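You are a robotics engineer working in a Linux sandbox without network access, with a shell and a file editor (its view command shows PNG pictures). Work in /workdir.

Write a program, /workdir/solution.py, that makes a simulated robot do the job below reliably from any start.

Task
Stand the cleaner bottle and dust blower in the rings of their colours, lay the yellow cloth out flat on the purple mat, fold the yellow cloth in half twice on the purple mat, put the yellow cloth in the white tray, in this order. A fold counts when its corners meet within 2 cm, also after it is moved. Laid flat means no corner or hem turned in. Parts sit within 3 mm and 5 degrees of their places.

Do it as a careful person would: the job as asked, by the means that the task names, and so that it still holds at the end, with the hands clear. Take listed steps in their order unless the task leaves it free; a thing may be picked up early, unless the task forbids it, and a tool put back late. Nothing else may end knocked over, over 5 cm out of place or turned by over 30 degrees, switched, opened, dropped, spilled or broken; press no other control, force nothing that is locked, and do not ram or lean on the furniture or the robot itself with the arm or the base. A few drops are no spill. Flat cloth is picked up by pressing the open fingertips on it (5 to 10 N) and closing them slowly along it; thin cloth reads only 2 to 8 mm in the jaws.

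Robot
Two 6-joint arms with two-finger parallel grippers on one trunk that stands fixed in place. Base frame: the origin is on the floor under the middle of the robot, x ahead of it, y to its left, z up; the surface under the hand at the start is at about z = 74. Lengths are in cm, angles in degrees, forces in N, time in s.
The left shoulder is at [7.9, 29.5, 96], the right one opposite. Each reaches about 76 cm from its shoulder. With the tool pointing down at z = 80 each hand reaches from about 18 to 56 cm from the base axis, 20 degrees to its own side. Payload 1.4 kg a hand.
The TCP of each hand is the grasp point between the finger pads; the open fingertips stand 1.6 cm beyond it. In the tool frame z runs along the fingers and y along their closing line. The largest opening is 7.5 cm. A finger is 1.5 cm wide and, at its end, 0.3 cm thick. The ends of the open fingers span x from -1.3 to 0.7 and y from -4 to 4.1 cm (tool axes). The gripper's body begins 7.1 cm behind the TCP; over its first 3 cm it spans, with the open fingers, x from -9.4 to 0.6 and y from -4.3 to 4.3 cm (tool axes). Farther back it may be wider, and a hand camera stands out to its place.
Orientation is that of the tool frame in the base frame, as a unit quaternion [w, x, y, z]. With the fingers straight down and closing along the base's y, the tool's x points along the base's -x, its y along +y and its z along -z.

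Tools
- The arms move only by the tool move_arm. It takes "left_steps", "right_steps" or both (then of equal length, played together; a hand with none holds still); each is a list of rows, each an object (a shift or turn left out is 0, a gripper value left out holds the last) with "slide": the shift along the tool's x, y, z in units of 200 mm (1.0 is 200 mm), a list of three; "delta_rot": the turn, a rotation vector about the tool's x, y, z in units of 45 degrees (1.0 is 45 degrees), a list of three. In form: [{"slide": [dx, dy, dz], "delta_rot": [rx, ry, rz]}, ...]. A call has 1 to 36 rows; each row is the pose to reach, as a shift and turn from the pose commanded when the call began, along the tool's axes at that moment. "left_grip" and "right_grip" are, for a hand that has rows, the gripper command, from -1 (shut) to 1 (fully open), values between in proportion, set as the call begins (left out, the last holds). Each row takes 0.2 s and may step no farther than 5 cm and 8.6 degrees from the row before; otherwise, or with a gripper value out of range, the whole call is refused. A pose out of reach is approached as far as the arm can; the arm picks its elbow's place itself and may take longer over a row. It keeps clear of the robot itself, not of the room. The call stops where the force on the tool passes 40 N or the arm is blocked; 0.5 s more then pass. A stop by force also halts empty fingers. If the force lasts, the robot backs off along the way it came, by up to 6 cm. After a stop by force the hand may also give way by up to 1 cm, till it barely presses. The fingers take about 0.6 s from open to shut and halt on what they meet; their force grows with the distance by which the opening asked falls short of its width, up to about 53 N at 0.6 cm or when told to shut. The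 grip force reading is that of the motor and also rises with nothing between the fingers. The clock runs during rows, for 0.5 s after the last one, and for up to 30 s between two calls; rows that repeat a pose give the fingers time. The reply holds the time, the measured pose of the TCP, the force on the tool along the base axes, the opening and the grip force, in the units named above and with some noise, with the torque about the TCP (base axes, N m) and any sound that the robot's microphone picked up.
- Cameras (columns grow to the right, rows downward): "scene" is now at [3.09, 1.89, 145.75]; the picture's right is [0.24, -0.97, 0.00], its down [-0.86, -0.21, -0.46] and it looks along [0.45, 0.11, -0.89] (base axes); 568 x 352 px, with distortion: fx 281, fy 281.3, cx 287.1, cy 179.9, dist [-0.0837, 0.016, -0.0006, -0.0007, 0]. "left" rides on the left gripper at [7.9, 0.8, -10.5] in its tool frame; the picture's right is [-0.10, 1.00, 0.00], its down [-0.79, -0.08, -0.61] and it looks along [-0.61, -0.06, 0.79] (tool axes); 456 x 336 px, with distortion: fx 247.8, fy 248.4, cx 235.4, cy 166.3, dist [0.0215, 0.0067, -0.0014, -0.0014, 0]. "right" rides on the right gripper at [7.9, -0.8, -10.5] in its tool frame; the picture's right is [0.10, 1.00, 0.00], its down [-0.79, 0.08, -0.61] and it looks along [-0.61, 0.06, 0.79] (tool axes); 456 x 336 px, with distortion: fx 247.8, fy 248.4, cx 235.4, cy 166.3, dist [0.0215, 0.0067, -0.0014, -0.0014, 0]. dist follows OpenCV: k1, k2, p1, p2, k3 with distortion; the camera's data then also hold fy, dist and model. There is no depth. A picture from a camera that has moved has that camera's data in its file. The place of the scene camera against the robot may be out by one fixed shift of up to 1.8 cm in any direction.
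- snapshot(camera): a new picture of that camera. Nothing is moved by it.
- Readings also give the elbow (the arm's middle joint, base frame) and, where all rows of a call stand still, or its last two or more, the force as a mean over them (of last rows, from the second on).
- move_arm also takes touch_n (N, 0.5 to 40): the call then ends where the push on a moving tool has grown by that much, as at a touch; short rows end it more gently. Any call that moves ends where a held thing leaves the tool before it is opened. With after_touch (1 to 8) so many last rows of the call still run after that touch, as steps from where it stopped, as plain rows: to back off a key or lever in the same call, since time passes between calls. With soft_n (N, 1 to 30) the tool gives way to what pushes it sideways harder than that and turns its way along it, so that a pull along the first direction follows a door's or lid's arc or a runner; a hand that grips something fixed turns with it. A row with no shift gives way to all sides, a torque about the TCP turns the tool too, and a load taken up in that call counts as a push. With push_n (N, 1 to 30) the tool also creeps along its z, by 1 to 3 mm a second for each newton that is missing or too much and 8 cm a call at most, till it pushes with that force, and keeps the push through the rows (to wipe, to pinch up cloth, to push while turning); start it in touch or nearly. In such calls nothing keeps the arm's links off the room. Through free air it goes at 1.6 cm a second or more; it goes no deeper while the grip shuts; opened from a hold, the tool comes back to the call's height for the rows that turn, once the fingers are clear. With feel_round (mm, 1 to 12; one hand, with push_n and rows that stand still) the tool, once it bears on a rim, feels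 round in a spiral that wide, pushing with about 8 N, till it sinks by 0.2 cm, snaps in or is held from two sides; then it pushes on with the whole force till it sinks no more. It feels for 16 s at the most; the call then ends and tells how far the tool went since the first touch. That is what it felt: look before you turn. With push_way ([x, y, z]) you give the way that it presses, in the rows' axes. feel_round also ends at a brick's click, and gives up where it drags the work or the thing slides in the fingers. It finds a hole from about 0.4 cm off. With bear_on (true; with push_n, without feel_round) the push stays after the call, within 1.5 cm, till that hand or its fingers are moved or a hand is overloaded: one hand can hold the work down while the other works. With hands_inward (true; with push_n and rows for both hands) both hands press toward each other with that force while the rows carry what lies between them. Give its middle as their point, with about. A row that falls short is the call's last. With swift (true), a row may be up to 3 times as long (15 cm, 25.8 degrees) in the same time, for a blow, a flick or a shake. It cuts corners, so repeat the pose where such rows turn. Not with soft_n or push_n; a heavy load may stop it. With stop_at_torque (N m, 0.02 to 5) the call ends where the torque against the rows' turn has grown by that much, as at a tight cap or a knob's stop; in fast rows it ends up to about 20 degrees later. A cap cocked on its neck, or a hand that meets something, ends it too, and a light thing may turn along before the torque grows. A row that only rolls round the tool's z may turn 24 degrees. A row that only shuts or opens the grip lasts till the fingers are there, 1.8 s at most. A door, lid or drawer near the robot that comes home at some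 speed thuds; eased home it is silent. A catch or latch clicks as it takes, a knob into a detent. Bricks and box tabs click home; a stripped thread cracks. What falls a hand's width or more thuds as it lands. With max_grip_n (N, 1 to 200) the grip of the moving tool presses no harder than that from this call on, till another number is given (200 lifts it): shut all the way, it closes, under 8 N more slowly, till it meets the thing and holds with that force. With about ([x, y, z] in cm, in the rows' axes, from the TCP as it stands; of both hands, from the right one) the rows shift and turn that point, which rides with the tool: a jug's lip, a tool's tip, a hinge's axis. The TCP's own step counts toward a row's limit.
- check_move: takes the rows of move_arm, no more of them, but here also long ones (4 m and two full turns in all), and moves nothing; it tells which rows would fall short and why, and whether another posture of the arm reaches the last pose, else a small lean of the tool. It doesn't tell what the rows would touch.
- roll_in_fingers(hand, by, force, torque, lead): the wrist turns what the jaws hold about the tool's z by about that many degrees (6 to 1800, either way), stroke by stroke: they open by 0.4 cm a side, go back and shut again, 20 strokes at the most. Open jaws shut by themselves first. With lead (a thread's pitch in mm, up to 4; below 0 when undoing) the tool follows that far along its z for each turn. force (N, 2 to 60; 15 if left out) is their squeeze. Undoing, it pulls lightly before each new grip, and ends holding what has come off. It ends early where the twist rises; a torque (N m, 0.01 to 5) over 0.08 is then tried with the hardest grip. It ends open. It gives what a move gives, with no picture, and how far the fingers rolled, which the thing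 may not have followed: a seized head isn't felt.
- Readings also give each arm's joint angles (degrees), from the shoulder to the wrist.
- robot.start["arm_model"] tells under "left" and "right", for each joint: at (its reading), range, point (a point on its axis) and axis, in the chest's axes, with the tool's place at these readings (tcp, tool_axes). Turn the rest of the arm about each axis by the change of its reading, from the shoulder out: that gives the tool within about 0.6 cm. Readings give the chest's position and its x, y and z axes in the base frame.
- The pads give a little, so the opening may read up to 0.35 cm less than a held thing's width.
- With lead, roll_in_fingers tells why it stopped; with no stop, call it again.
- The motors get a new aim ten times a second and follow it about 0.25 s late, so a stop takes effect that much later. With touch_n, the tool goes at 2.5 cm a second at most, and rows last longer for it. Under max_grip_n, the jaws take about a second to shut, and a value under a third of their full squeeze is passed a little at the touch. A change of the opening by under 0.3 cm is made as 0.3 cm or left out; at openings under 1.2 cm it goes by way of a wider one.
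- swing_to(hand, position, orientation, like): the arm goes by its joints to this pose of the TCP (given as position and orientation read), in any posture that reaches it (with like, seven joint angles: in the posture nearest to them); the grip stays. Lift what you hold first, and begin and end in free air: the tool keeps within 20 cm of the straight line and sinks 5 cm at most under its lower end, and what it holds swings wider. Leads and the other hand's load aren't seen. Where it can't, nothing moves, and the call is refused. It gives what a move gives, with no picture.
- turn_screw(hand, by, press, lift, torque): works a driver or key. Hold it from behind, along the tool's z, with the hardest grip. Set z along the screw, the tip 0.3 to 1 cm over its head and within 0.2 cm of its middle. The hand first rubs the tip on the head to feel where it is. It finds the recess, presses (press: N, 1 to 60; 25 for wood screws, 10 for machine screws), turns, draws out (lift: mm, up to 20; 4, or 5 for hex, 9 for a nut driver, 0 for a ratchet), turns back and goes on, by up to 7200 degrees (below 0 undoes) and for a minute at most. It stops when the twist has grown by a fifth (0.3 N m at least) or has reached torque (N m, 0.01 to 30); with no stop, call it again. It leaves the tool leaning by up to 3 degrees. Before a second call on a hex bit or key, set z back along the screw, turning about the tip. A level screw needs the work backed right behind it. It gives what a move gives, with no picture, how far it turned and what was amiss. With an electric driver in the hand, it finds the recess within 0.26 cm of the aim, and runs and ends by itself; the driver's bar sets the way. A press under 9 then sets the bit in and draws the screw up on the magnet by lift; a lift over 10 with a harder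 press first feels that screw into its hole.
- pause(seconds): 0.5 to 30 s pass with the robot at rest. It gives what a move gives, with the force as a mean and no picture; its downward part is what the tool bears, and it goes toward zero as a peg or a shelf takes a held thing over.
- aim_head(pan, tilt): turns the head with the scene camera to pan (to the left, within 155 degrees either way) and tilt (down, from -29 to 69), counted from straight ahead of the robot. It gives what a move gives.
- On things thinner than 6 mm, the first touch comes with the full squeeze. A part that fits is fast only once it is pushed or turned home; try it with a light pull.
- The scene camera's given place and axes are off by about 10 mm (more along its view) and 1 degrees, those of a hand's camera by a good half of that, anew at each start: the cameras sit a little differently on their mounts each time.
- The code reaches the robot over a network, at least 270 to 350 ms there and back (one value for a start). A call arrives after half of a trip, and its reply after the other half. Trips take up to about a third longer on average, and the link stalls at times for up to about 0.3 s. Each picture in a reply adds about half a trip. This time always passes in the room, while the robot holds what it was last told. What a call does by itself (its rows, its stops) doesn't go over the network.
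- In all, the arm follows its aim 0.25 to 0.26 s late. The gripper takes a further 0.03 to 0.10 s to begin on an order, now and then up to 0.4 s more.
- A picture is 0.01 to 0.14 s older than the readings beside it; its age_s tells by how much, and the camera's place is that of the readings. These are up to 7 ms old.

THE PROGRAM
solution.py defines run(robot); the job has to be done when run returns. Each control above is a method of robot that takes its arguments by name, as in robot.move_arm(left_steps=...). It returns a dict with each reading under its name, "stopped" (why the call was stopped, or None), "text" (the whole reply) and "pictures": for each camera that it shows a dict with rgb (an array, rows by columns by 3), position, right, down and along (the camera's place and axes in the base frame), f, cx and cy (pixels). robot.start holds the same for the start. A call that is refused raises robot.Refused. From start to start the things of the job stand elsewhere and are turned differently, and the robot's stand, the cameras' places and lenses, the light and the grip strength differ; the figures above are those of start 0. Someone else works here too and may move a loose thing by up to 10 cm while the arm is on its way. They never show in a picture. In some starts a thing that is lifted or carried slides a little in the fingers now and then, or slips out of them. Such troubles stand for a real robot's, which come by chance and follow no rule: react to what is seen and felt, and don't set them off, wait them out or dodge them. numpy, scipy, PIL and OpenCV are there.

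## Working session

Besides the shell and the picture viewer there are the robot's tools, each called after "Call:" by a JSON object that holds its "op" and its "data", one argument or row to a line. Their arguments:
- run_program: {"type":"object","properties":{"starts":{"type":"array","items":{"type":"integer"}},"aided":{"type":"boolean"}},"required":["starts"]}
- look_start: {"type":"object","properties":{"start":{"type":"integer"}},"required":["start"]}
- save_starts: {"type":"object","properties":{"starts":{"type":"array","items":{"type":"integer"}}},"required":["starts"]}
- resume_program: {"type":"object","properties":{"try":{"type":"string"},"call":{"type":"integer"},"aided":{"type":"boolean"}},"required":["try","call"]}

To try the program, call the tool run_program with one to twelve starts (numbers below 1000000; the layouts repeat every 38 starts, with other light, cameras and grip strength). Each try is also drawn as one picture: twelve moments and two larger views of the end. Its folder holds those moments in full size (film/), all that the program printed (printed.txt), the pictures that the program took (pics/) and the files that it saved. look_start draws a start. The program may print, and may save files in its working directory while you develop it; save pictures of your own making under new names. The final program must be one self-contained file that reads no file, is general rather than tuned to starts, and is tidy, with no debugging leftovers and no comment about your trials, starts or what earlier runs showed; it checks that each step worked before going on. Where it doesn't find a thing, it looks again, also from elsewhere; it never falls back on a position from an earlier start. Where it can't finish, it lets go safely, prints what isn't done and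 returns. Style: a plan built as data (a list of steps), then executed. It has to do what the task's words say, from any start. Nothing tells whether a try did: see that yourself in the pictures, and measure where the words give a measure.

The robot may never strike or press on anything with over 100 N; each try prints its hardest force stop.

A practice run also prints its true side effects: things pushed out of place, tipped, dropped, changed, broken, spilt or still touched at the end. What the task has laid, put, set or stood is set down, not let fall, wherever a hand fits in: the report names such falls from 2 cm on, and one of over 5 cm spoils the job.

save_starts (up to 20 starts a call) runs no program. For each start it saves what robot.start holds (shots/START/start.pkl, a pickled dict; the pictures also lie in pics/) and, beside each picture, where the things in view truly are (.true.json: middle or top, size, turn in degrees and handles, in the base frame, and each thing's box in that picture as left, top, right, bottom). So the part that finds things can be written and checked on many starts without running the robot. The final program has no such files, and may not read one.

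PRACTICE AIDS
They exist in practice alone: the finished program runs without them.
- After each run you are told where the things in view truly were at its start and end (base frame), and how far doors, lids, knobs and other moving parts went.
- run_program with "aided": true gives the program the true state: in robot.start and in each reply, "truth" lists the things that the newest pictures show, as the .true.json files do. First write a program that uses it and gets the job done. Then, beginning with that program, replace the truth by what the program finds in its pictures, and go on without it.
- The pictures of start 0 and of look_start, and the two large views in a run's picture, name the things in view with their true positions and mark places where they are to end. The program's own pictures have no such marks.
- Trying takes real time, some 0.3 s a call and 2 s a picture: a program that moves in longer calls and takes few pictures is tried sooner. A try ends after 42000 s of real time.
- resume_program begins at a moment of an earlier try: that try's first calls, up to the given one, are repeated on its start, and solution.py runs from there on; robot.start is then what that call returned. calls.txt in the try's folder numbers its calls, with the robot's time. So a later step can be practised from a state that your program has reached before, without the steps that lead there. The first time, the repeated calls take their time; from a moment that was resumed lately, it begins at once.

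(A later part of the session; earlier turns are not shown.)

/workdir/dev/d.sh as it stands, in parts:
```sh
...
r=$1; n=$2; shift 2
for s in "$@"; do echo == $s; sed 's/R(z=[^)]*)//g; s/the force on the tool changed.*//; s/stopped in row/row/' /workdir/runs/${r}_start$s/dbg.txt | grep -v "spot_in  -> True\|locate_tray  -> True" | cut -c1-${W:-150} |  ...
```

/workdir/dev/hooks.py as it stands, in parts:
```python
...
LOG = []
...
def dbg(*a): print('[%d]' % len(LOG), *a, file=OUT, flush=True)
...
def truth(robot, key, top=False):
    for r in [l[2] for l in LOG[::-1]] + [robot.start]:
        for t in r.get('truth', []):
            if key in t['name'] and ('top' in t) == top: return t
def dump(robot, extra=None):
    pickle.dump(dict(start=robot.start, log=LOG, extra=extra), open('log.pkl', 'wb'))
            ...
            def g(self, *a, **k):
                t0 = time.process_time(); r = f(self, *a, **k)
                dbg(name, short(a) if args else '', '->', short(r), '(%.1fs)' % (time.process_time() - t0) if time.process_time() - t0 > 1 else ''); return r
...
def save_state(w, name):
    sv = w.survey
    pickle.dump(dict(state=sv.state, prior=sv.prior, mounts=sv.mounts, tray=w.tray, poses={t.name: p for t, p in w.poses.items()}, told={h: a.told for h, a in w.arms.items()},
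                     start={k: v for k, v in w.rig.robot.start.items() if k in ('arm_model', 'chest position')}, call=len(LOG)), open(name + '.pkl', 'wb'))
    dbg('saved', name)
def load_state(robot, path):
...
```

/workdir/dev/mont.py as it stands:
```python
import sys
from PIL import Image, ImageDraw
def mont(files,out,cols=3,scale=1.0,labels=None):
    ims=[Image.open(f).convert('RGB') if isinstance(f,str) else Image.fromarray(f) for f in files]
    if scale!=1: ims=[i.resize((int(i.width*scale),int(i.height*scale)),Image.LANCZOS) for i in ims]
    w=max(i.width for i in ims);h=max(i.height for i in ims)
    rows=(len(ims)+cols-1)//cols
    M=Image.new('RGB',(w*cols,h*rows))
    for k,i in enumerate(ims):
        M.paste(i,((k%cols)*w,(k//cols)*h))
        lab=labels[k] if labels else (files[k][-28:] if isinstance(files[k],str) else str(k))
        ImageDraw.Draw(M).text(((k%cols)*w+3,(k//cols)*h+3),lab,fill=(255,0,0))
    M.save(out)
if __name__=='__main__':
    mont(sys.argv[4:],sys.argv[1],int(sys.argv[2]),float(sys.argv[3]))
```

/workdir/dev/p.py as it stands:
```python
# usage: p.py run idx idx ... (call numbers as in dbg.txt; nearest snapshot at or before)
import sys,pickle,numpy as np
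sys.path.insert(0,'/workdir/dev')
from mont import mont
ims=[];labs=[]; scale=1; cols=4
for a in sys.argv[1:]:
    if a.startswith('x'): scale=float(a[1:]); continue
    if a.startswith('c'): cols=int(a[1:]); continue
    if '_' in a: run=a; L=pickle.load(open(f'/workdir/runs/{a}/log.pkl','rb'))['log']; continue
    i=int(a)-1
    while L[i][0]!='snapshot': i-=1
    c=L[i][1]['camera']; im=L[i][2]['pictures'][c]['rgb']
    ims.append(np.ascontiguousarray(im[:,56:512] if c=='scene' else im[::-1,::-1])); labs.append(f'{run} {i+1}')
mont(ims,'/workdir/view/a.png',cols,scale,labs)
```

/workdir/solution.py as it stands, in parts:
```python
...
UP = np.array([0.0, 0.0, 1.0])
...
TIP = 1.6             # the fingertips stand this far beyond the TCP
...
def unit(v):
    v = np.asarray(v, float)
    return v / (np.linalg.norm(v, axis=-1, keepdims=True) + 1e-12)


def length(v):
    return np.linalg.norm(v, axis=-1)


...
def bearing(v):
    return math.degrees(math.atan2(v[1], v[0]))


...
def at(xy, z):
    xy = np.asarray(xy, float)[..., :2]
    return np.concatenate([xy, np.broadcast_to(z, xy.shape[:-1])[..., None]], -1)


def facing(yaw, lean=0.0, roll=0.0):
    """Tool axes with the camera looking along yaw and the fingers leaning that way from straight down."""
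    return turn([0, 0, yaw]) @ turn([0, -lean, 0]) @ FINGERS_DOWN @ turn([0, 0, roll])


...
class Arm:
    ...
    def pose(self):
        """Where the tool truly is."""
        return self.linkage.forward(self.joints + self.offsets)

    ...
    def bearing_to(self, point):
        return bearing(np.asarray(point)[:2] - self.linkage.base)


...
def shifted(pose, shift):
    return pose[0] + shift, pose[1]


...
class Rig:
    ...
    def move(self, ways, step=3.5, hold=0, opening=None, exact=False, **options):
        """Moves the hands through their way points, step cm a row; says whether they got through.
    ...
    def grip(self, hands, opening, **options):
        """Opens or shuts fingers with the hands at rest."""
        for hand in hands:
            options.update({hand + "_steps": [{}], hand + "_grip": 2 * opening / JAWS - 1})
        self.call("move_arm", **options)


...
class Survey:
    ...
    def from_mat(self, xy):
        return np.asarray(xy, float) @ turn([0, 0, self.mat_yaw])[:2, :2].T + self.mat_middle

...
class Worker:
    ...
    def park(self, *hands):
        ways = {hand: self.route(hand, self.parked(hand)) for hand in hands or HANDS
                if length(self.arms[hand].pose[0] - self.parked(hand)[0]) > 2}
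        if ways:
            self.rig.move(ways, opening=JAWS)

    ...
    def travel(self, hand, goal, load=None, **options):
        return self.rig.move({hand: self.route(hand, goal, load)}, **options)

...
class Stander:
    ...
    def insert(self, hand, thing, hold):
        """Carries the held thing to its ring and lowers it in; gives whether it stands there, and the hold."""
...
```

Call:
{"op": "run_program", "data": {
  "starts": [0,1,7,14,16,27,28,5],
  "aided": true
}}

```text
start 0: the program ran to its end; ended at 144 s after 86 calls; force stops 0; side effects: none; picture: runs/011_start0/film.png
truly, at the start (base frame, cm): blue screen cleaner bottle middle [42.9, 16.1, 81.2], turned -69.0 degrees; red dust blower middle [60.9, 7.5, 80.4], turned 2.0 degrees; yellow cloth middle [43.9, -23.8, 75.8], its own corners [[37.6, -19.3, 74.1], [36.0, -30.8, 74.1], [51.3, -24.1, 74.1], [43.5, -15.6, 74.5]], 25% lying open; purple mat top [54.6, 8.6, 74.0], turned -90.0 degrees; white tray top [36.8, 46.9, 74.4], turned -90.0 degrees; white tray middle [40.6, 46.9, 75.8], turned -90.0 degrees
truly, at the end (base frame, cm): blue screen cleaner bottle middle [53.1, 52.0, 81.6], turned -22.0 degrees; red dust blower middle [53.0, 42.0, 80.8], turned 39.0 degrees; yellow cloth middle [43.9, -23.8, 75.8], its own corners [[37.6, -19.3, 74.1], [36.0, -30.8, 74.1], [51.3, -24.1, 74.1], [43.5, -15.6, 74.5]], 25% lying open; purple mat top [54.6, 8.6, 74.0], turned -90.0 degrees; white tray top [36.8, 46.9, 74.4], turned -90.0 degrees; white tray middle [40.6, 46.9, 75.8], turned -90.0 degrees

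start 1: the program ran to its end; ended at 147 s after 88 calls; force stops 0; side effects: none; picture: runs/011_start1/film.png
truly, at the start (base frame, cm): blue screen cleaner bottle middle [46.8, 6.0, 81.2], turned 112.0 degrees; red dust blower middle [38.6, 17.0, 80.4], turned -73.0 degrees; yellow cloth middle [43.0, -30.8, 75.8], its own corners [[37.9, -27.2, 74.1], [36.4, -37.6, 74.4], [53.3, -30.5, 74.1], [43.7, -23.0, 74.1]], 26% lying open; purple mat top [49.6, -1.4, 74.0], turned -90.0 degrees; white tray top [31.8, 36.9, 74.4], turned -90.0 degrees; white tray middle [35.6, 36.9, 75.8], turned -90.0 degrees; red-taped hard disk middle [32.6, 64.8, 79.6], turned -90.0 degrees; disk holder middle [32.6, 64.8, 75.6], turned -90.0 degrees; hard disk middle [32.6, 78.2, 80.4], turned -90.0 degrees; blue hold-down bar middle [32.6, 84.8, 86.1], turned -90.0 degrees; disk dock middle [32.6, 84.8, 80.7], turned -90.0 degrees
truly, at the end (base frame, cm): blue screen cleaner bottle middle [48.2, 41.8, 81.6], turned 149.0 degrees; red dust blower middle [47.9, 32.1, 80.8], turned -49.0 degrees; yellow cloth middle [43.0, -30.8, 75.8], its own corners [[37.9, -27.2, 74.1], [36.4, -37.6, 74.4], [53.3, -30.5, 74.1], [43.7, -23.0, 74.1]], 26% lying open; purple mat top [49.6, -1.4, 74.0], turned -90.0 degrees; white tray top [31.8, 36.9, 74.4], turned -90.0 degrees; white tray middle [35.6, 36.9, 75.8], turned -90.0 degrees; disk holder middle [32.6, 64.8, 75.6], turned -90.0 degrees

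start 7: the program ran to its end; ended at 145 s after 86 calls; force stops 0; side effects: none; picture: runs/011_start7/film.png
truly, at the start (base frame, cm): blue screen cleaner bottle middle [50.0, 16.2, 81.2], turned -26.0 degrees; red dust blower middle [31.4, 22.7, 80.4], turned 3.0 degrees; yellow cloth middle [47.6, -32.1, 75.9], its own corners [[46.0, -26.2, 74.1], [38.4, -33.7, 74.1], [53.2, -36.9, 74.1], [50.0, -25.2, 74.6]], 25% lying open; purple mat top [49.6, 3.6, 74.0], turned -90.0 degrees; white tray top [31.8, 41.9, 74.4], turned -90.0 degrees; white tray middle [35.6, 41.9, 75.8], turned -90.0 degrees; red-taped hard disk middle [32.6, 69.8, 79.6], turned -90.0 degrees; disk holder middle [32.6, 69.8, 75.6], turned -90.0 degrees; hard disk middle [32.6, 83.2, 80.4], turned -90.0 degrees
truly, at the end (base frame, cm): blue screen cleaner bottle middle [47.9, 46.9, 81.6], turned 13.0 degrees; red dust blower middle [47.9, 37.0, 80.8], turned 75.0 degrees; yellow cloth middle [47.6, -32.1, 75.9], its own corners [[46.0, -26.2, 74.1], [38.4, -33.7, 74.1], [53.2, -36.9, 74.1], [50.0, -25.2, 74.6]], 25% lying open; purple mat top [49.6, 3.6, 74.0], turned -90.0 degrees; white tray top [31.8, 41.9, 74.4], turned -90.0 degrees; white tray middle [35.6, 41.9, 75.8], turned -90.0 degrees; red-taped hard disk middle [32.6, 69.8, 79.6], turned -90.0 degrees; disk holder middle [32.6, 69.8, 75.6], turned -90.0 degrees

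start 14: the program ran to its end; ended at 220 s after 109 calls; force stops 0; side effects: none; picture: runs/011_start14/film.png
truly, at the start (base frame, cm): blue screen cleaner bottle middle [52.5, -32.2, 81.2], turned 106.0 degrees; red dust blower middle [35.1, -43.9, 80.4], turned 132.0 degrees; yellow cloth middle [13.0, -64.9, 75.8], its own corners [[13.2, -58.9, 74.1], [4.1, -61.0, 74.1], [17.5, -72.0, 74.1], [19.7, -61.0, 74.1]], 27% lying open; purple mat top [44.7, -39.6, 74.0], turned -135.0 degrees; white tray top [59.1, 0.1, 74.4], turned -135.0 degrees; white tray middle [61.9, -2.6, 75.8], turned -135.0 degrees
truly, at the end (base frame, cm): blue screen cleaner bottle middle [74.2, -7.9, 81.6], turned 109.0 degrees; red dust blower middle [35.1, -43.9, 80.4], turned 132.0 degrees; yellow cloth middle [13.0, -64.9, 75.8], its own corners [[13.2, -58.9, 74.1], [4.1, -61.0, 74.1], [17.5, -72.0, 74.1], [19.7, -61.0, 74.1]], 27% lying open; white tray top [59.1, 0.1, 74.4], turned -135.0 degrees; white tray middle [61.9, -2.6, 75.8], turned -135.0 degrees; red-taped hard disk middle [79.5, 19.2, 79.6], turned -135.0 degrees; disk holder middle [79.5, 19.2, 75.6], turned -135.0 degrees
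Trouble the cleaner bottle does not stand in its ring

start 16: the program ran to its end; ended at 207 s after 121 calls; force stops 0; side effects: none; picture: runs/011_start16/film.png
truly, at the start (base frame, cm): blue screen cleaner bottle middle [39.9, -1.8, 81.2], turned -45.0 degrees; red dust blower middle [50.0, 15.9, 80.4], turned 114.0 degrees; yellow cloth middle [48.2, -30.5, 75.7], its own corners [[42.0, -26.9, 74.1], [42.2, -38.4, 74.1], [56.0, -29.6, 74.1], [46.7, -22.1, 74.4]], 28% lying open; purple mat top [49.6, 3.6, 74.0], turned -90.0 degrees; white tray top [31.8, 41.9, 74.4], turned -90.0 degrees; white tray middle [35.6, 41.9, 75.8], turned -90.0 degrees; red-taped hard disk middle [32.6, 69.8, 79.6], turned -90.0 degrees; disk holder middle [32.6, 69.8, 75.6], turned -90.0 degrees
truly, at the end (base frame, cm): blue screen cleaner bottle middle [47.9, 47.0, 81.6], turned 25.0 degrees; red dust blower middle [47.9, 36.8, 80.8], turned 142.0 degrees; yellow cloth middle [48.2, -30.5, 75.7], its own corners [[42.0, -26.9, 74.1], [42.2, -38.4, 74.1], [56.0, -29.6, 74.1], [46.7, -22.1, 74.4]], 28% lying open; purple mat top [49.6, 3.6, 74.0], turned -90.0 degrees; white tray top [31.8, 41.9, 74.4], turned -90.0 degrees; white tray middle [35.6, 41.9, 75.8], turned -90.0 degrees; red-taped hard disk middle [32.6, 69.8, 79.6], turned -90.0 degrees; disk holder middle [32.6, 69.8, 75.6], turned -90.0 degrees

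start 27: the program ran to its end; ended at 183 s after 112 calls; force stops 0; side effects: none; picture: runs/011_start27/film.png
truly, at the start (base frame, cm): blue screen cleaner bottle middle [44.3, -2.3, 81.2], turned 140.0 degrees; red dust blower middle [59.8, -0.9, 80.4], turned 164.0 degrees; yellow cloth middle [48.4, -41.1, 75.7], its own corners [[43.8, -37.1, 74.1], [41.4, -48.6, 74.2], [58.0, -40.8, 74.1], [48.2, -34.5, 74.1]], 27% lying open; purple mat top [54.6, -6.4, 74.0], turned -90.0 degrees; white tray top [36.8, 31.9, 74.4], turned -90.0 degrees; red-taped hard disk middle [37.6, 59.8, 79.6], turned -90.0 degrees; white tray middle [40.6, 31.9, 75.8], turned -90.0 degrees; disk holder middle [37.6, 59.8, 75.6], turned -90.0 degrees; hard disk middle [37.6, 73.2, 80.4], turned -90.0 degrees; blue hold-down bar middle [37.6, 79.8, 86.1], turned -90.0 degrees; disk dock middle [37.6, 79.8, 80.7], turned -90.0 degrees
truly, at the end (base frame, cm): blue screen cleaner bottle middle [53.2, 36.9, 81.6], turned -170.0 degrees; red dust blower middle [53.0, 27.0, 80.8], turned -170.0 degrees; yellow cloth middle [48.4, -41.1, 75.7], its own corners [[43.8, -37.1, 74.1], [41.4, -48.6, 74.2], [58.0, -40.8, 74.1], [48.2, -34.5, 74.1]], 27% lying open; purple mat top [54.6, -6.4, 74.0], turned -90.0 degrees; white tray top [36.8, 31.9, 74.4], turned -90.0 degrees; white tray middle [40.6, 31.9, 75.8], turned -90.0 degrees; red-taped hard disk middle [37.6, 59.8, 79.6], turned -90.0 degrees; disk holder middle [37.6, 59.8, 75.6], turned -90.0 degrees; hard disk middle [37.6, 73.2, 80.4], turned -90.0 degrees

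start 28: the program ran to its end; ended at 141 s after 86 calls; force stops 0; side effects: none; picture: runs/011_start28/film.png
truly, at the start (base frame, cm): blue screen cleaner bottle middle [35.1, 5.8, 81.2], turned 109.0 degrees; red dust blower middle [46.9, 4.6, 80.4], turned 139.0 degrees; yellow cloth middle [46.6, -24.6, 76.0], its own corners [[41.3, -21.8, 74.1], [41.4, -32.5, 74.1], [52.6, -24.6, 74.2], [43.0, -16.3, 76.6]], 26% lying open; purple mat top [54.6, 8.6, 74.0], turned -90.0 degrees; white tray top [41.2, 28.9, 74.4], turned -94.0 degrees; white tray middle [45.0, 28.7, 75.8], turned -94.0 degrees; red-taped hard disk middle [37.6, 74.8, 79.6], turned -90.0 degrees; disk holder middle [37.6, 74.8, 75.6], turned -90.0 degrees
truly, at the end (base frame, cm): blue screen cleaner bottle middle [57.8, 33.0, 81.6], turned 152.0 degrees; red dust blower middle [57.1, 22.9, 80.8], turned 163.0 degrees; yellow cloth middle [46.6, -24.6, 76.0], its own corners [[41.3, -21.8, 74.1], [41.4, -32.5, 74.1], [52.6, -24.6, 74.2], [43.0, -16.3, 76.6]], 26% lying open; purple mat top [54.6, 8.6, 74.0], turned -90.0 degrees; white tray top [41.2, 28.9, 74.4], turned -94.0 degrees; white tray middle [45.0, 28.7, 75.8], turned -94.0 degrees

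start 5: the program ran to its end; ended at 163 s after 97 calls; force stops 0; side effects: none; picture: runs/011_start5/film.png
truly, at the start (base frame, cm): blue screen cleaner bottle middle [48.3, 19.9, 81.2], turned -175.0 degrees; red dust blower middle [52.3, 8.8, 80.4], turned -170.0 degrees; yellow cloth middle [49.4, -29.5, 75.9], its own corners [[48.5, -23.5, 74.1], [39.0, -29.7, 74.3], [54.5, -33.4, 74.1], [53.4, -23.1, 75.4]], 24% lying open; purple mat top [59.6, 3.6, 74.0], turned -90.0 degrees; white tray top [41.8, 41.9, 74.4], turned -90.0 degrees; white tray middle [45.6, 41.9, 75.8], turned -90.0 degrees; red-taped hard disk middle [42.6, 69.8, 79.6], turned -90.0 degrees; disk holder middle [42.6, 69.8, 75.6], turned -90.0 degrees; hard disk middle [42.6, 83.2, 80.4], turned -90.0 degrees
truly, at the end (base frame, cm): blue screen cleaner bottle middle [58.1, 47.0, 81.6], turned -143.0 degrees; red dust blower middle [58.1, 36.9, 80.8], turned -138.0 degrees; yellow cloth middle [49.4, -29.5, 75.9], its own corners [[48.5, -23.5, 74.1], [39.0, -29.7, 74.3], [54.5, -33.4, 74.1], [53.4, -23.1, 75.4]], 24% lying open; purple mat top [59.6, 3.6, 74.0], turned -90.0 degrees; white tray top [41.8, 41.9, 74.4], turned -90.0 degrees; white tray middle [45.6, 41.9, 75.8], turned -90.0 degrees
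```

```bash
cd /workdir && for s in 14 16 27 5; do echo == $s; sed 's/R(z=[^)]*)//g' runs/011_start$s/dbg.txt | grep -v "spot_in  -> True\|line_up\|changed by as\|plan\|insert" | cut -c1-110 | head -22; done; grep -h "saved" runs/011_start*/dbg.txt | tr '\n' ' '; python dev/p.py x.75 011_start14 66 69 011_start16 66 68
```

```text
== 14
[41] mat [ 44.2  -39.67 -45.18  73.96]
[52] pick  -> ([7.27 0.   3.4 ], ) 
[54] see_ring  -> (([7.27 0.   3.4 ], ), [74.12 -7.44 74.3 ]) 
[61] lower  -> 0.40 
[64] stands  -> False 
[69] pick  -> None 
[74] pick  -> None 
[79] pick  -> None 
[84] pick  -> None 
[89] pick  -> None 
[94] pick  -> None 
[99] pick  -> None 
[104] pick  -> None 
[109] pick  -> None 
== 16
[41] mat [49.38  3.59  0.32 74.03]
[52] pick  -> ([ 2.74 -0.    7.23], ) 
[54] see_ring  -> (([ 7.56 -0.06  4.28], ), [47.9  47.16 74.32]) 
[60] lower  -> 1.21 
[63] see_ring  -> (([ 7.56 -0.06  4.28], ), [47.91 47.09 74.31]) 
[69] lower  -> 1.34 
[72] see_ring  -> (([ 7.53 -0.11  4.35], ), [47.9  47.11 74.32]) 
[78] lower  -> 1.42 
[81] see_ring  -> (([ 7.49 -0.31  4.33], ), [47.89 47.1  74.29]) 
[87] lower  -> 2.33 
[90] see_ring  -> (([ 5.04 -0.23  6.22], ), [47.94 47.09 74.31]) 
[95] lower  -> -0.00 
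[98] stands  -> True 
[98] DONE cleaner bottle 166.2
[110] pick  -> ([ 2.25 -0.    5.42], ) 
[112] see_ring  -> (([ 2.34 -0.07  5.41], ), [47.78 37.22 74.41]) 
[117] lower  -> -0.14 
[120] stands  -> True 
[120] DONE dust blower 204.1
[121] saved stood
== 27
[41] mat [52.88 -5.93  0.43 73.98]
[52] pick  -> ([ 2.6  -0.    7.18], ) 
[54] see_ring  -> (([ 2.69 -0.04  7.28], ), [51.46 37.27 74.17]) 
[59] lower  -> 0.27 
[62] stands  -> True 
[62] DONE cleaner bottle 100.8
[74] pick  -> ([ 3.23 -0.    4.88], ) 
[76] see_ring  -> (([ 3.23 -0.    4.88], ), [51.48 27.37 74.19]) 
[82] lower  -> 1.16 
[85] see_ring  -> (([ 3.23 -0.    4.88], ), [51.41 27.18 74.18]) 
[91] lower  -> 1.04 
[94] see_ring  -> (([ 3.23 -0.    4.88], ), [51.42 27.2  74.17]) 
[100] lower  -> 1.22 
[103] see_ring  -> (([ 3.23 -0.    4.88], ), [51.47 27.2  74.18]) 
[108] lower  -> -0.28 
[111] stands  -> True 
[111] DONE dust blower 179.8
[112] saved stood
== 5
[41] mat [59.6   3.59  0.12 74.11]
[52] pick  -> ([ 2.91 -0.    7.35], ) 
[54] see_ring  -> (([ 3.08 -0.08  7.49], ), [58.18 47.   74.43]) 
[61] lower  -> 0.16 
[64] stands  -> True 
[64] DONE cleaner bottle 104.4
[76] pick  -> ([2.14 0.   5.29], ) 
[78] see_ring  -> (([2.18 0.03 5.22], ), [58.12 36.99 74.43]) 
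[84] lower  -> 1.36 
[87] see_ring  -> (([2.25 0.04 5.23], ), [58.13 37.09 74.39]) 
[93] lower  -> 0.04 
[96] stands  -> True 
[96] DONE dust blower 158.8
[97] saved stood
[86] saved stood [88] saved stood [121] saved stood [112] saved stood [86] saved stood [97] saved stood [86] saved stood 
```

View /workdir/view/a.png

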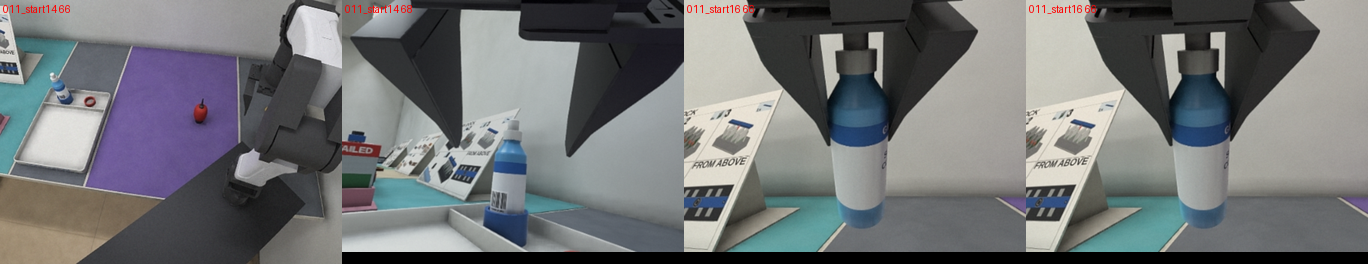

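```bash
cd /workdir && cat > dev/cl.py <<'EOF'
class X:
    "experiment helper"
    def __init__(s, w):
        s.w = w; s.rig = w.rig; s.sv = w.survey; s.A = w.arms; s.tags = []; s.robot = w.rig.robot
        s.tm = np.array(truth(s.robot, 'mat', True)['top']) if truth(s.robot, 'mat', True) else None
    def look(s, tag, cam='scene'):
        v = s.sv.look(cam); s.tags.append((tag, len(LOG)))
        c = truth(s.robot, 'cloth')
        if s.tm is None and truth(s.robot, 'mat', True): s.tm = np.array(truth(s.robot, 'mat', True)['top'])
        if c and cam == 'scene':
            C = s.corners(); dbg(tag, 't=%.0f' % s.t(), 'open', c['lies_open'], 'top', c['top_z'], ' '.join(str(x.round(1)) for x in C), 'sides', length(C - np.roll(C, -1, 0)).round(1), 'gaps', [a.gap for a in s.A.values()])
        return v
    def t(s): return next((l[2]['t'] for l in LOG[::-1] if 't' in l[2]), 0)
    def corners(s):
        C = np.array(truth(s.robot, 'cloth')['own_corners']); return at(s.sv.from_mat(C[:, :2] - s.tm[:2]), C[:, 2])
    def tip_pose(s, p, axes, z=0):
        return at(p, s.w.table + z) - axes[:, 2] * TIP, axes
    def pinch(s, hand, p, axes, opening=4.0, press=6, tag=None, force=30):
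        w = s.w; a = s.A[hand]
        w.travel(hand, s.tip_pose(p, axes, 3), opening=opening, hold=1)
        s.rig.move({hand: s.tip_pose(p, axes, 1.2)}, step=1, exact=True)
        if tag: s.look(tag + ' over', hand)
        s.rig.move({hand: s.tip_pose(p, axes, -1)}, step=.3, touch_n=3.5, exact=True)
        z0 = a.pose[0][2] + a.pose[1][2, 2] * TIP - w.table
        way = (a.told[1].T @ -UP).tolist()
        s.rig.move({hand: a.goal}, hold=3, push_n=press, push_way=way); f = a.force
        s.rig.move({hand: a.goal}, hold=7, opening=0, push_n=press, push_way=way, max_grip_n=force)
        dbg('pinch', hand, 'touch z %.2f' % z0, 'F', f, a.force, 'gap', a.gap, LOG[-1][2][hand + '_finger_force'], 'tip', a.pose[0] + a.pose[1][:, 2] * TIP - at(p, w.table), 't=%.0f' % s.t())
        if tag: s.look(tag + ' shut', hand)
        s.rig.move({hand: shifted(a.goal, 3 * UP)}, step=1)
        dbg('   lifted gap', a.gap, LOG[-1][2][hand + '_finger_force'])
        if tag: s.look(tag + ' up', hand)
EOF
cat > dev/e7.py <<'EOF'
def run(robot):
    w = load_state(robot, '011_start0/stood'); x = X(w); rig = w.rig; A = w.arms; T = w.table
    try:
        x.look('start')
        c = x.sv.from_mat(np.array(truth(robot, 'cloth')['centre'])[:2] - x.tm[:2]) + [-4, -2]
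        R = facing(A['right'].bearing_to(c), 15)
        w.travel('right', x.tip_pose(c, R, 10), opening=5); x.look('heap', 'right')
        rig.move({'right': x.tip_pose(c, R, 1.8)}, step=1.5); rig.grip(['right'], 0, max_grip_n=30); dbg('gap', A['right'].gap)
        rig.move({'right': [(at(c, T + 20), facing(10, 20)), (at([44, 0], T + 38), facing(40, 45)), (at([42, 12], T + 38), facing(50, 45))]}, step=2.5, hold=3)
        x.look('hang'); C = x.corners(); k = C[:, 2].argmin(); L = length(C[k] - A['right'].pose[0]); dbg('L', L)
        rig.move({'right': [(at([42, 12], T + L + 1), facing(50, 35)), (at([42, 12 - L + 2], T + 6), facing(45, 15)), (at([42, 12 - L - 3], T + 4), facing(45, 15))]}, step=2)
        v = x.look('laid'); C = x.corners(); k = C[:, 1].argmax()
        d = unit((A['right'].pose[0] - C[k])[:2])
        x.pinch('left', C[k][:2] + 2.6 * d, facing(bearing(d), 10), 4, tag='c1')
        x.look('c1 held')
        D = length(A['left'].pose[0] - A['right'].pose[0]); dbg('D', D)
        def both(xx, z, half, lean, yc=2): return {'left': (at([xx, yc + half], T + z), facing(-45, lean)), 'right': (at([xx, yc - half], T + z), facing(45, lean))}
        rig.move(both(36, 33, D / 2, 30), step=2, hold=3); x.look('hang2'); x.look('hang2', 'left')
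        C = x.corners(); H = T + 33 - C[:, 2].min()
        for b in (both(31, H + 1, D / 2, 25), both(31 + H - 3, 6, D / 2, 25), both(57, 3, D / 2, 25)): rig.move(b, step=2)
        x.look('laid2')
        rig.grip(['right'], 5); rig.move({'right': shifted(A['right'].goal, 10 * UP)}); w.park('right'); x.look('laid2 off')
        save_state(w, 'laid2')
    finally:
        dump(robot, x.tags)
EOF
cat src/*.py dev/hooks.py dev/cl.py dev/e7.py > solution.py
cat > dev/g.py <<'EOF'
# usage: g.py run [xscale] [ccols] [substring filters]: montage of tagged pictures
import sys,pickle,numpy as np
sys.path.insert(0,'/workdir/dev')
from mont import mont
scale=.75; cols=4; runs=[]; filt=[]
for a in sys.argv[1:]:
    if a[0]=='x' and a[1] in '.0123': scale=float(a[1:])
    elif a[0]=='c' and a[1:].isdigit(): cols=int(a[1:])
    elif '_start' in a: runs.append(a)
    else: filt.append(a)
ims=[];labs=[]
for run in runs:
    D=pickle.load(open(f'/workdir/runs/{run}/log.pkl','rb')); L=D['log']
    for tag,n in D['extra']:
        c=L[n-1][1]['camera']
        if filt and not any((f==tag+':'+c or f==tag or (f.endswith('*') and tag.startswith(f[:-1])) or f==':'+c) for f in filt): continue
        im=L[n-1][2]['pictures'][c]['rgb']
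        ims.append(np.ascontiguousarray(np.array(__import__('cv2').resize(im[40:280,122:448],(456,336))) if c=='scene' else im[::-1,::-1])); labs.append(f'{run[9:]} {n} {tag}')
mont(ims,'/workdir/view/a.png',cols,scale,labs)
EOF
```

```text
(no output)
```

Call:
{"op": "resume_program", "data": {
  "try": "011_start0",
  "call": 86,
  "aided": true
}}

```text
start 0: the program ran to its end; ended at 202 s after 30 calls; force stops 0; side effects: none; picture: runs/012_start0/film.png
truly, at the start (base frame, cm): blue screen cleaner bottle middle [42.9, 16.1, 81.2], turned -69.0 degrees; red dust blower middle [60.9, 7.5, 80.4], turned 2.0 degrees; yellow cloth middle [43.9, -23.8, 75.8], its own corners [[37.6, -19.3, 74.1], [36.0, -30.8, 74.1], [51.3, -24.1, 74.1], [43.5, -15.6, 74.5]], 25% lying open; purple mat top [54.6, 8.6, 74.0], turned -90.0 degrees; white tray top [36.8, 46.9, 74.4], turned -90.0 degrees; white tray middle [40.6, 46.9, 75.8], turned -90.0 degrees
truly, at the end (base frame, cm): yellow cloth middle [46.7, -10.1, 75.0], its own corners [[31.4, -14.1, 74.2], [56.8, -17.3, 74.1], [42.2, -14.5, 74.2], [44.8, -1.0, 74.1]], 32% lying open; purple mat top [54.6, 8.6, 74.0], turned -90.0 degrees; white tray middle [40.6, 46.9, 75.8], turned -90.0 degrees
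```

```bash
cd /workdir; ls; ls src dev runs; wc -l src/*.py dev/*.py; cat runs/012_start0/dbg.txt | cut -c1-260 | head -80
```

```text
dev
pics
runs
shots
solution.py
src
start0
view
dev:
base.py
calib.py
calib2.py
cam.py
cl.py
d.sh
e1.py
e2.py
e3.py
e4.py
e5.py
e6.py
e7.py
g.py
hooks.py
kin.py
lib.py
mont.py
p.py
replay.py
t.py
t2.py

runs:
002_start1
005_start0
006_start0
007_start1
007_start16
007_start17
007_start7
008_start1
008_start11
008_start16
008_start17
008_start27
008_start3
008_start4
008_start7
009_start16
009_start3
009_start4
009_start7
010_start0
010_start1
010_start14
010_start16
010_start2
010_start20
010_start27
010_start28
010_start5
010_start7
011_start0
011_start1
011_start14
011_start16
011_start27
011_start28
011_start5
011_start7
012_start0

src:
10_geometry.py
20_rig.py
30_survey.py
40_things.py
60_job.py
70_stand.py
  225 src/10_geometry.py
  115 src/20_rig.py
  176 src/30_survey.py
  173 src/40_things.py
  144 src/60_job.py
  297 src/70_stand.py
   64 dev/base.py
   70 dev/calib.py
   30 dev/calib2.py
   25 dev/cam.py
   32 dev/cl.py
   38 dev/e1.py
   27 dev/e2.py
   15 dev/e3.py
   35 dev/e4.py
   38 dev/e5.py
   14 dev/e6.py
   25 dev/e7.py
   19 dev/g.py
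   52 dev/hooks.py
   27 dev/kin.py
   15 dev/lib.py
   15 dev/mont.py
   14 dev/p.py
   26 dev/replay.py
   10 dev/t.py
   22 dev/t2.py
 1743 total
[1] start t=0 open 0.25 top 79.9 [ 36.3 -19.4  74.1] [ 34.6 -30.9  74.1] [ 49.9 -24.4  74.1] [ 42.2 -15.8  74.5] sides [11.6 16.7 11.5  7. ] gaps [7.5, 7.5]
[5] gap 0.19
[7] hang t=158 open 0.14 top 111.1 [41.3  9.3 80.8] [ 40.5   5.4 101.9] [44.4  6.7 87.7] [50.1 11.3 74.1] sides [21.5 14.8 15.5 11.3] gaps [7.5, 0.18]
[7] L 38.1188676852167
[9] laid t=160 open 0.14 top 110.5 [41.2  8.9 80.2] [ 40.2   5.3 101.4] [44.   6.7 87.1] [50.  11.3 74.1] sides [21.5 14.8 15.1 11. ] gaps [7.5, 0.18]
[15] pinch left touch z 3.84 F [-0.68  2.62  7.08] [-0.34  1.14  5.72] gap 0.0 25.5 tip [-1.8   0.83  0.63] t=178
[17]    lifted gap 0.0 26.2
[19] c1 held t=180 open 0.13 top 109.8 [34.1  8.  78.8] [ 39.8   2.  102. ] [39.8  5.  88.6] [48.3  4.5 74.1] sides [24.6 13.7 16.8 15.4] gaps [0.0, 0.19]
[19] D 32.56770199202721
[21] hang2 t=186 open 0.14 top 106.5 [ 33.9 -16.3  74.1] [ 33.7 -17.6  98. ] [ 38.1 -14.4  82.1] [46.   2.7 74.1] sides [23.9 16.8 20.4 22.5] gaps [0.0, 0.18]
[26] laid2 t=194 open 0.31 top 77.7 [ 30.1 -14.2  74.3] [ 55.4 -17.6  74.1] [ 40.9 -14.7  74.3] [43.7 -1.2 74.1] sides [25.5 14.8 13.7 18.7] gaps [0.0, 0.18]
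[30] laid2 off t=201 open 0.32 top 77.6 [ 30.1 -14.2  74.2] [ 55.5 -17.6  74.1] [ 40.9 -14.7  74.2] [43.7 -1.2 74.1] sides [25.6 14.9 13.7 18.7] gaps [0.0, 7.46]
[30] saved laid2
```

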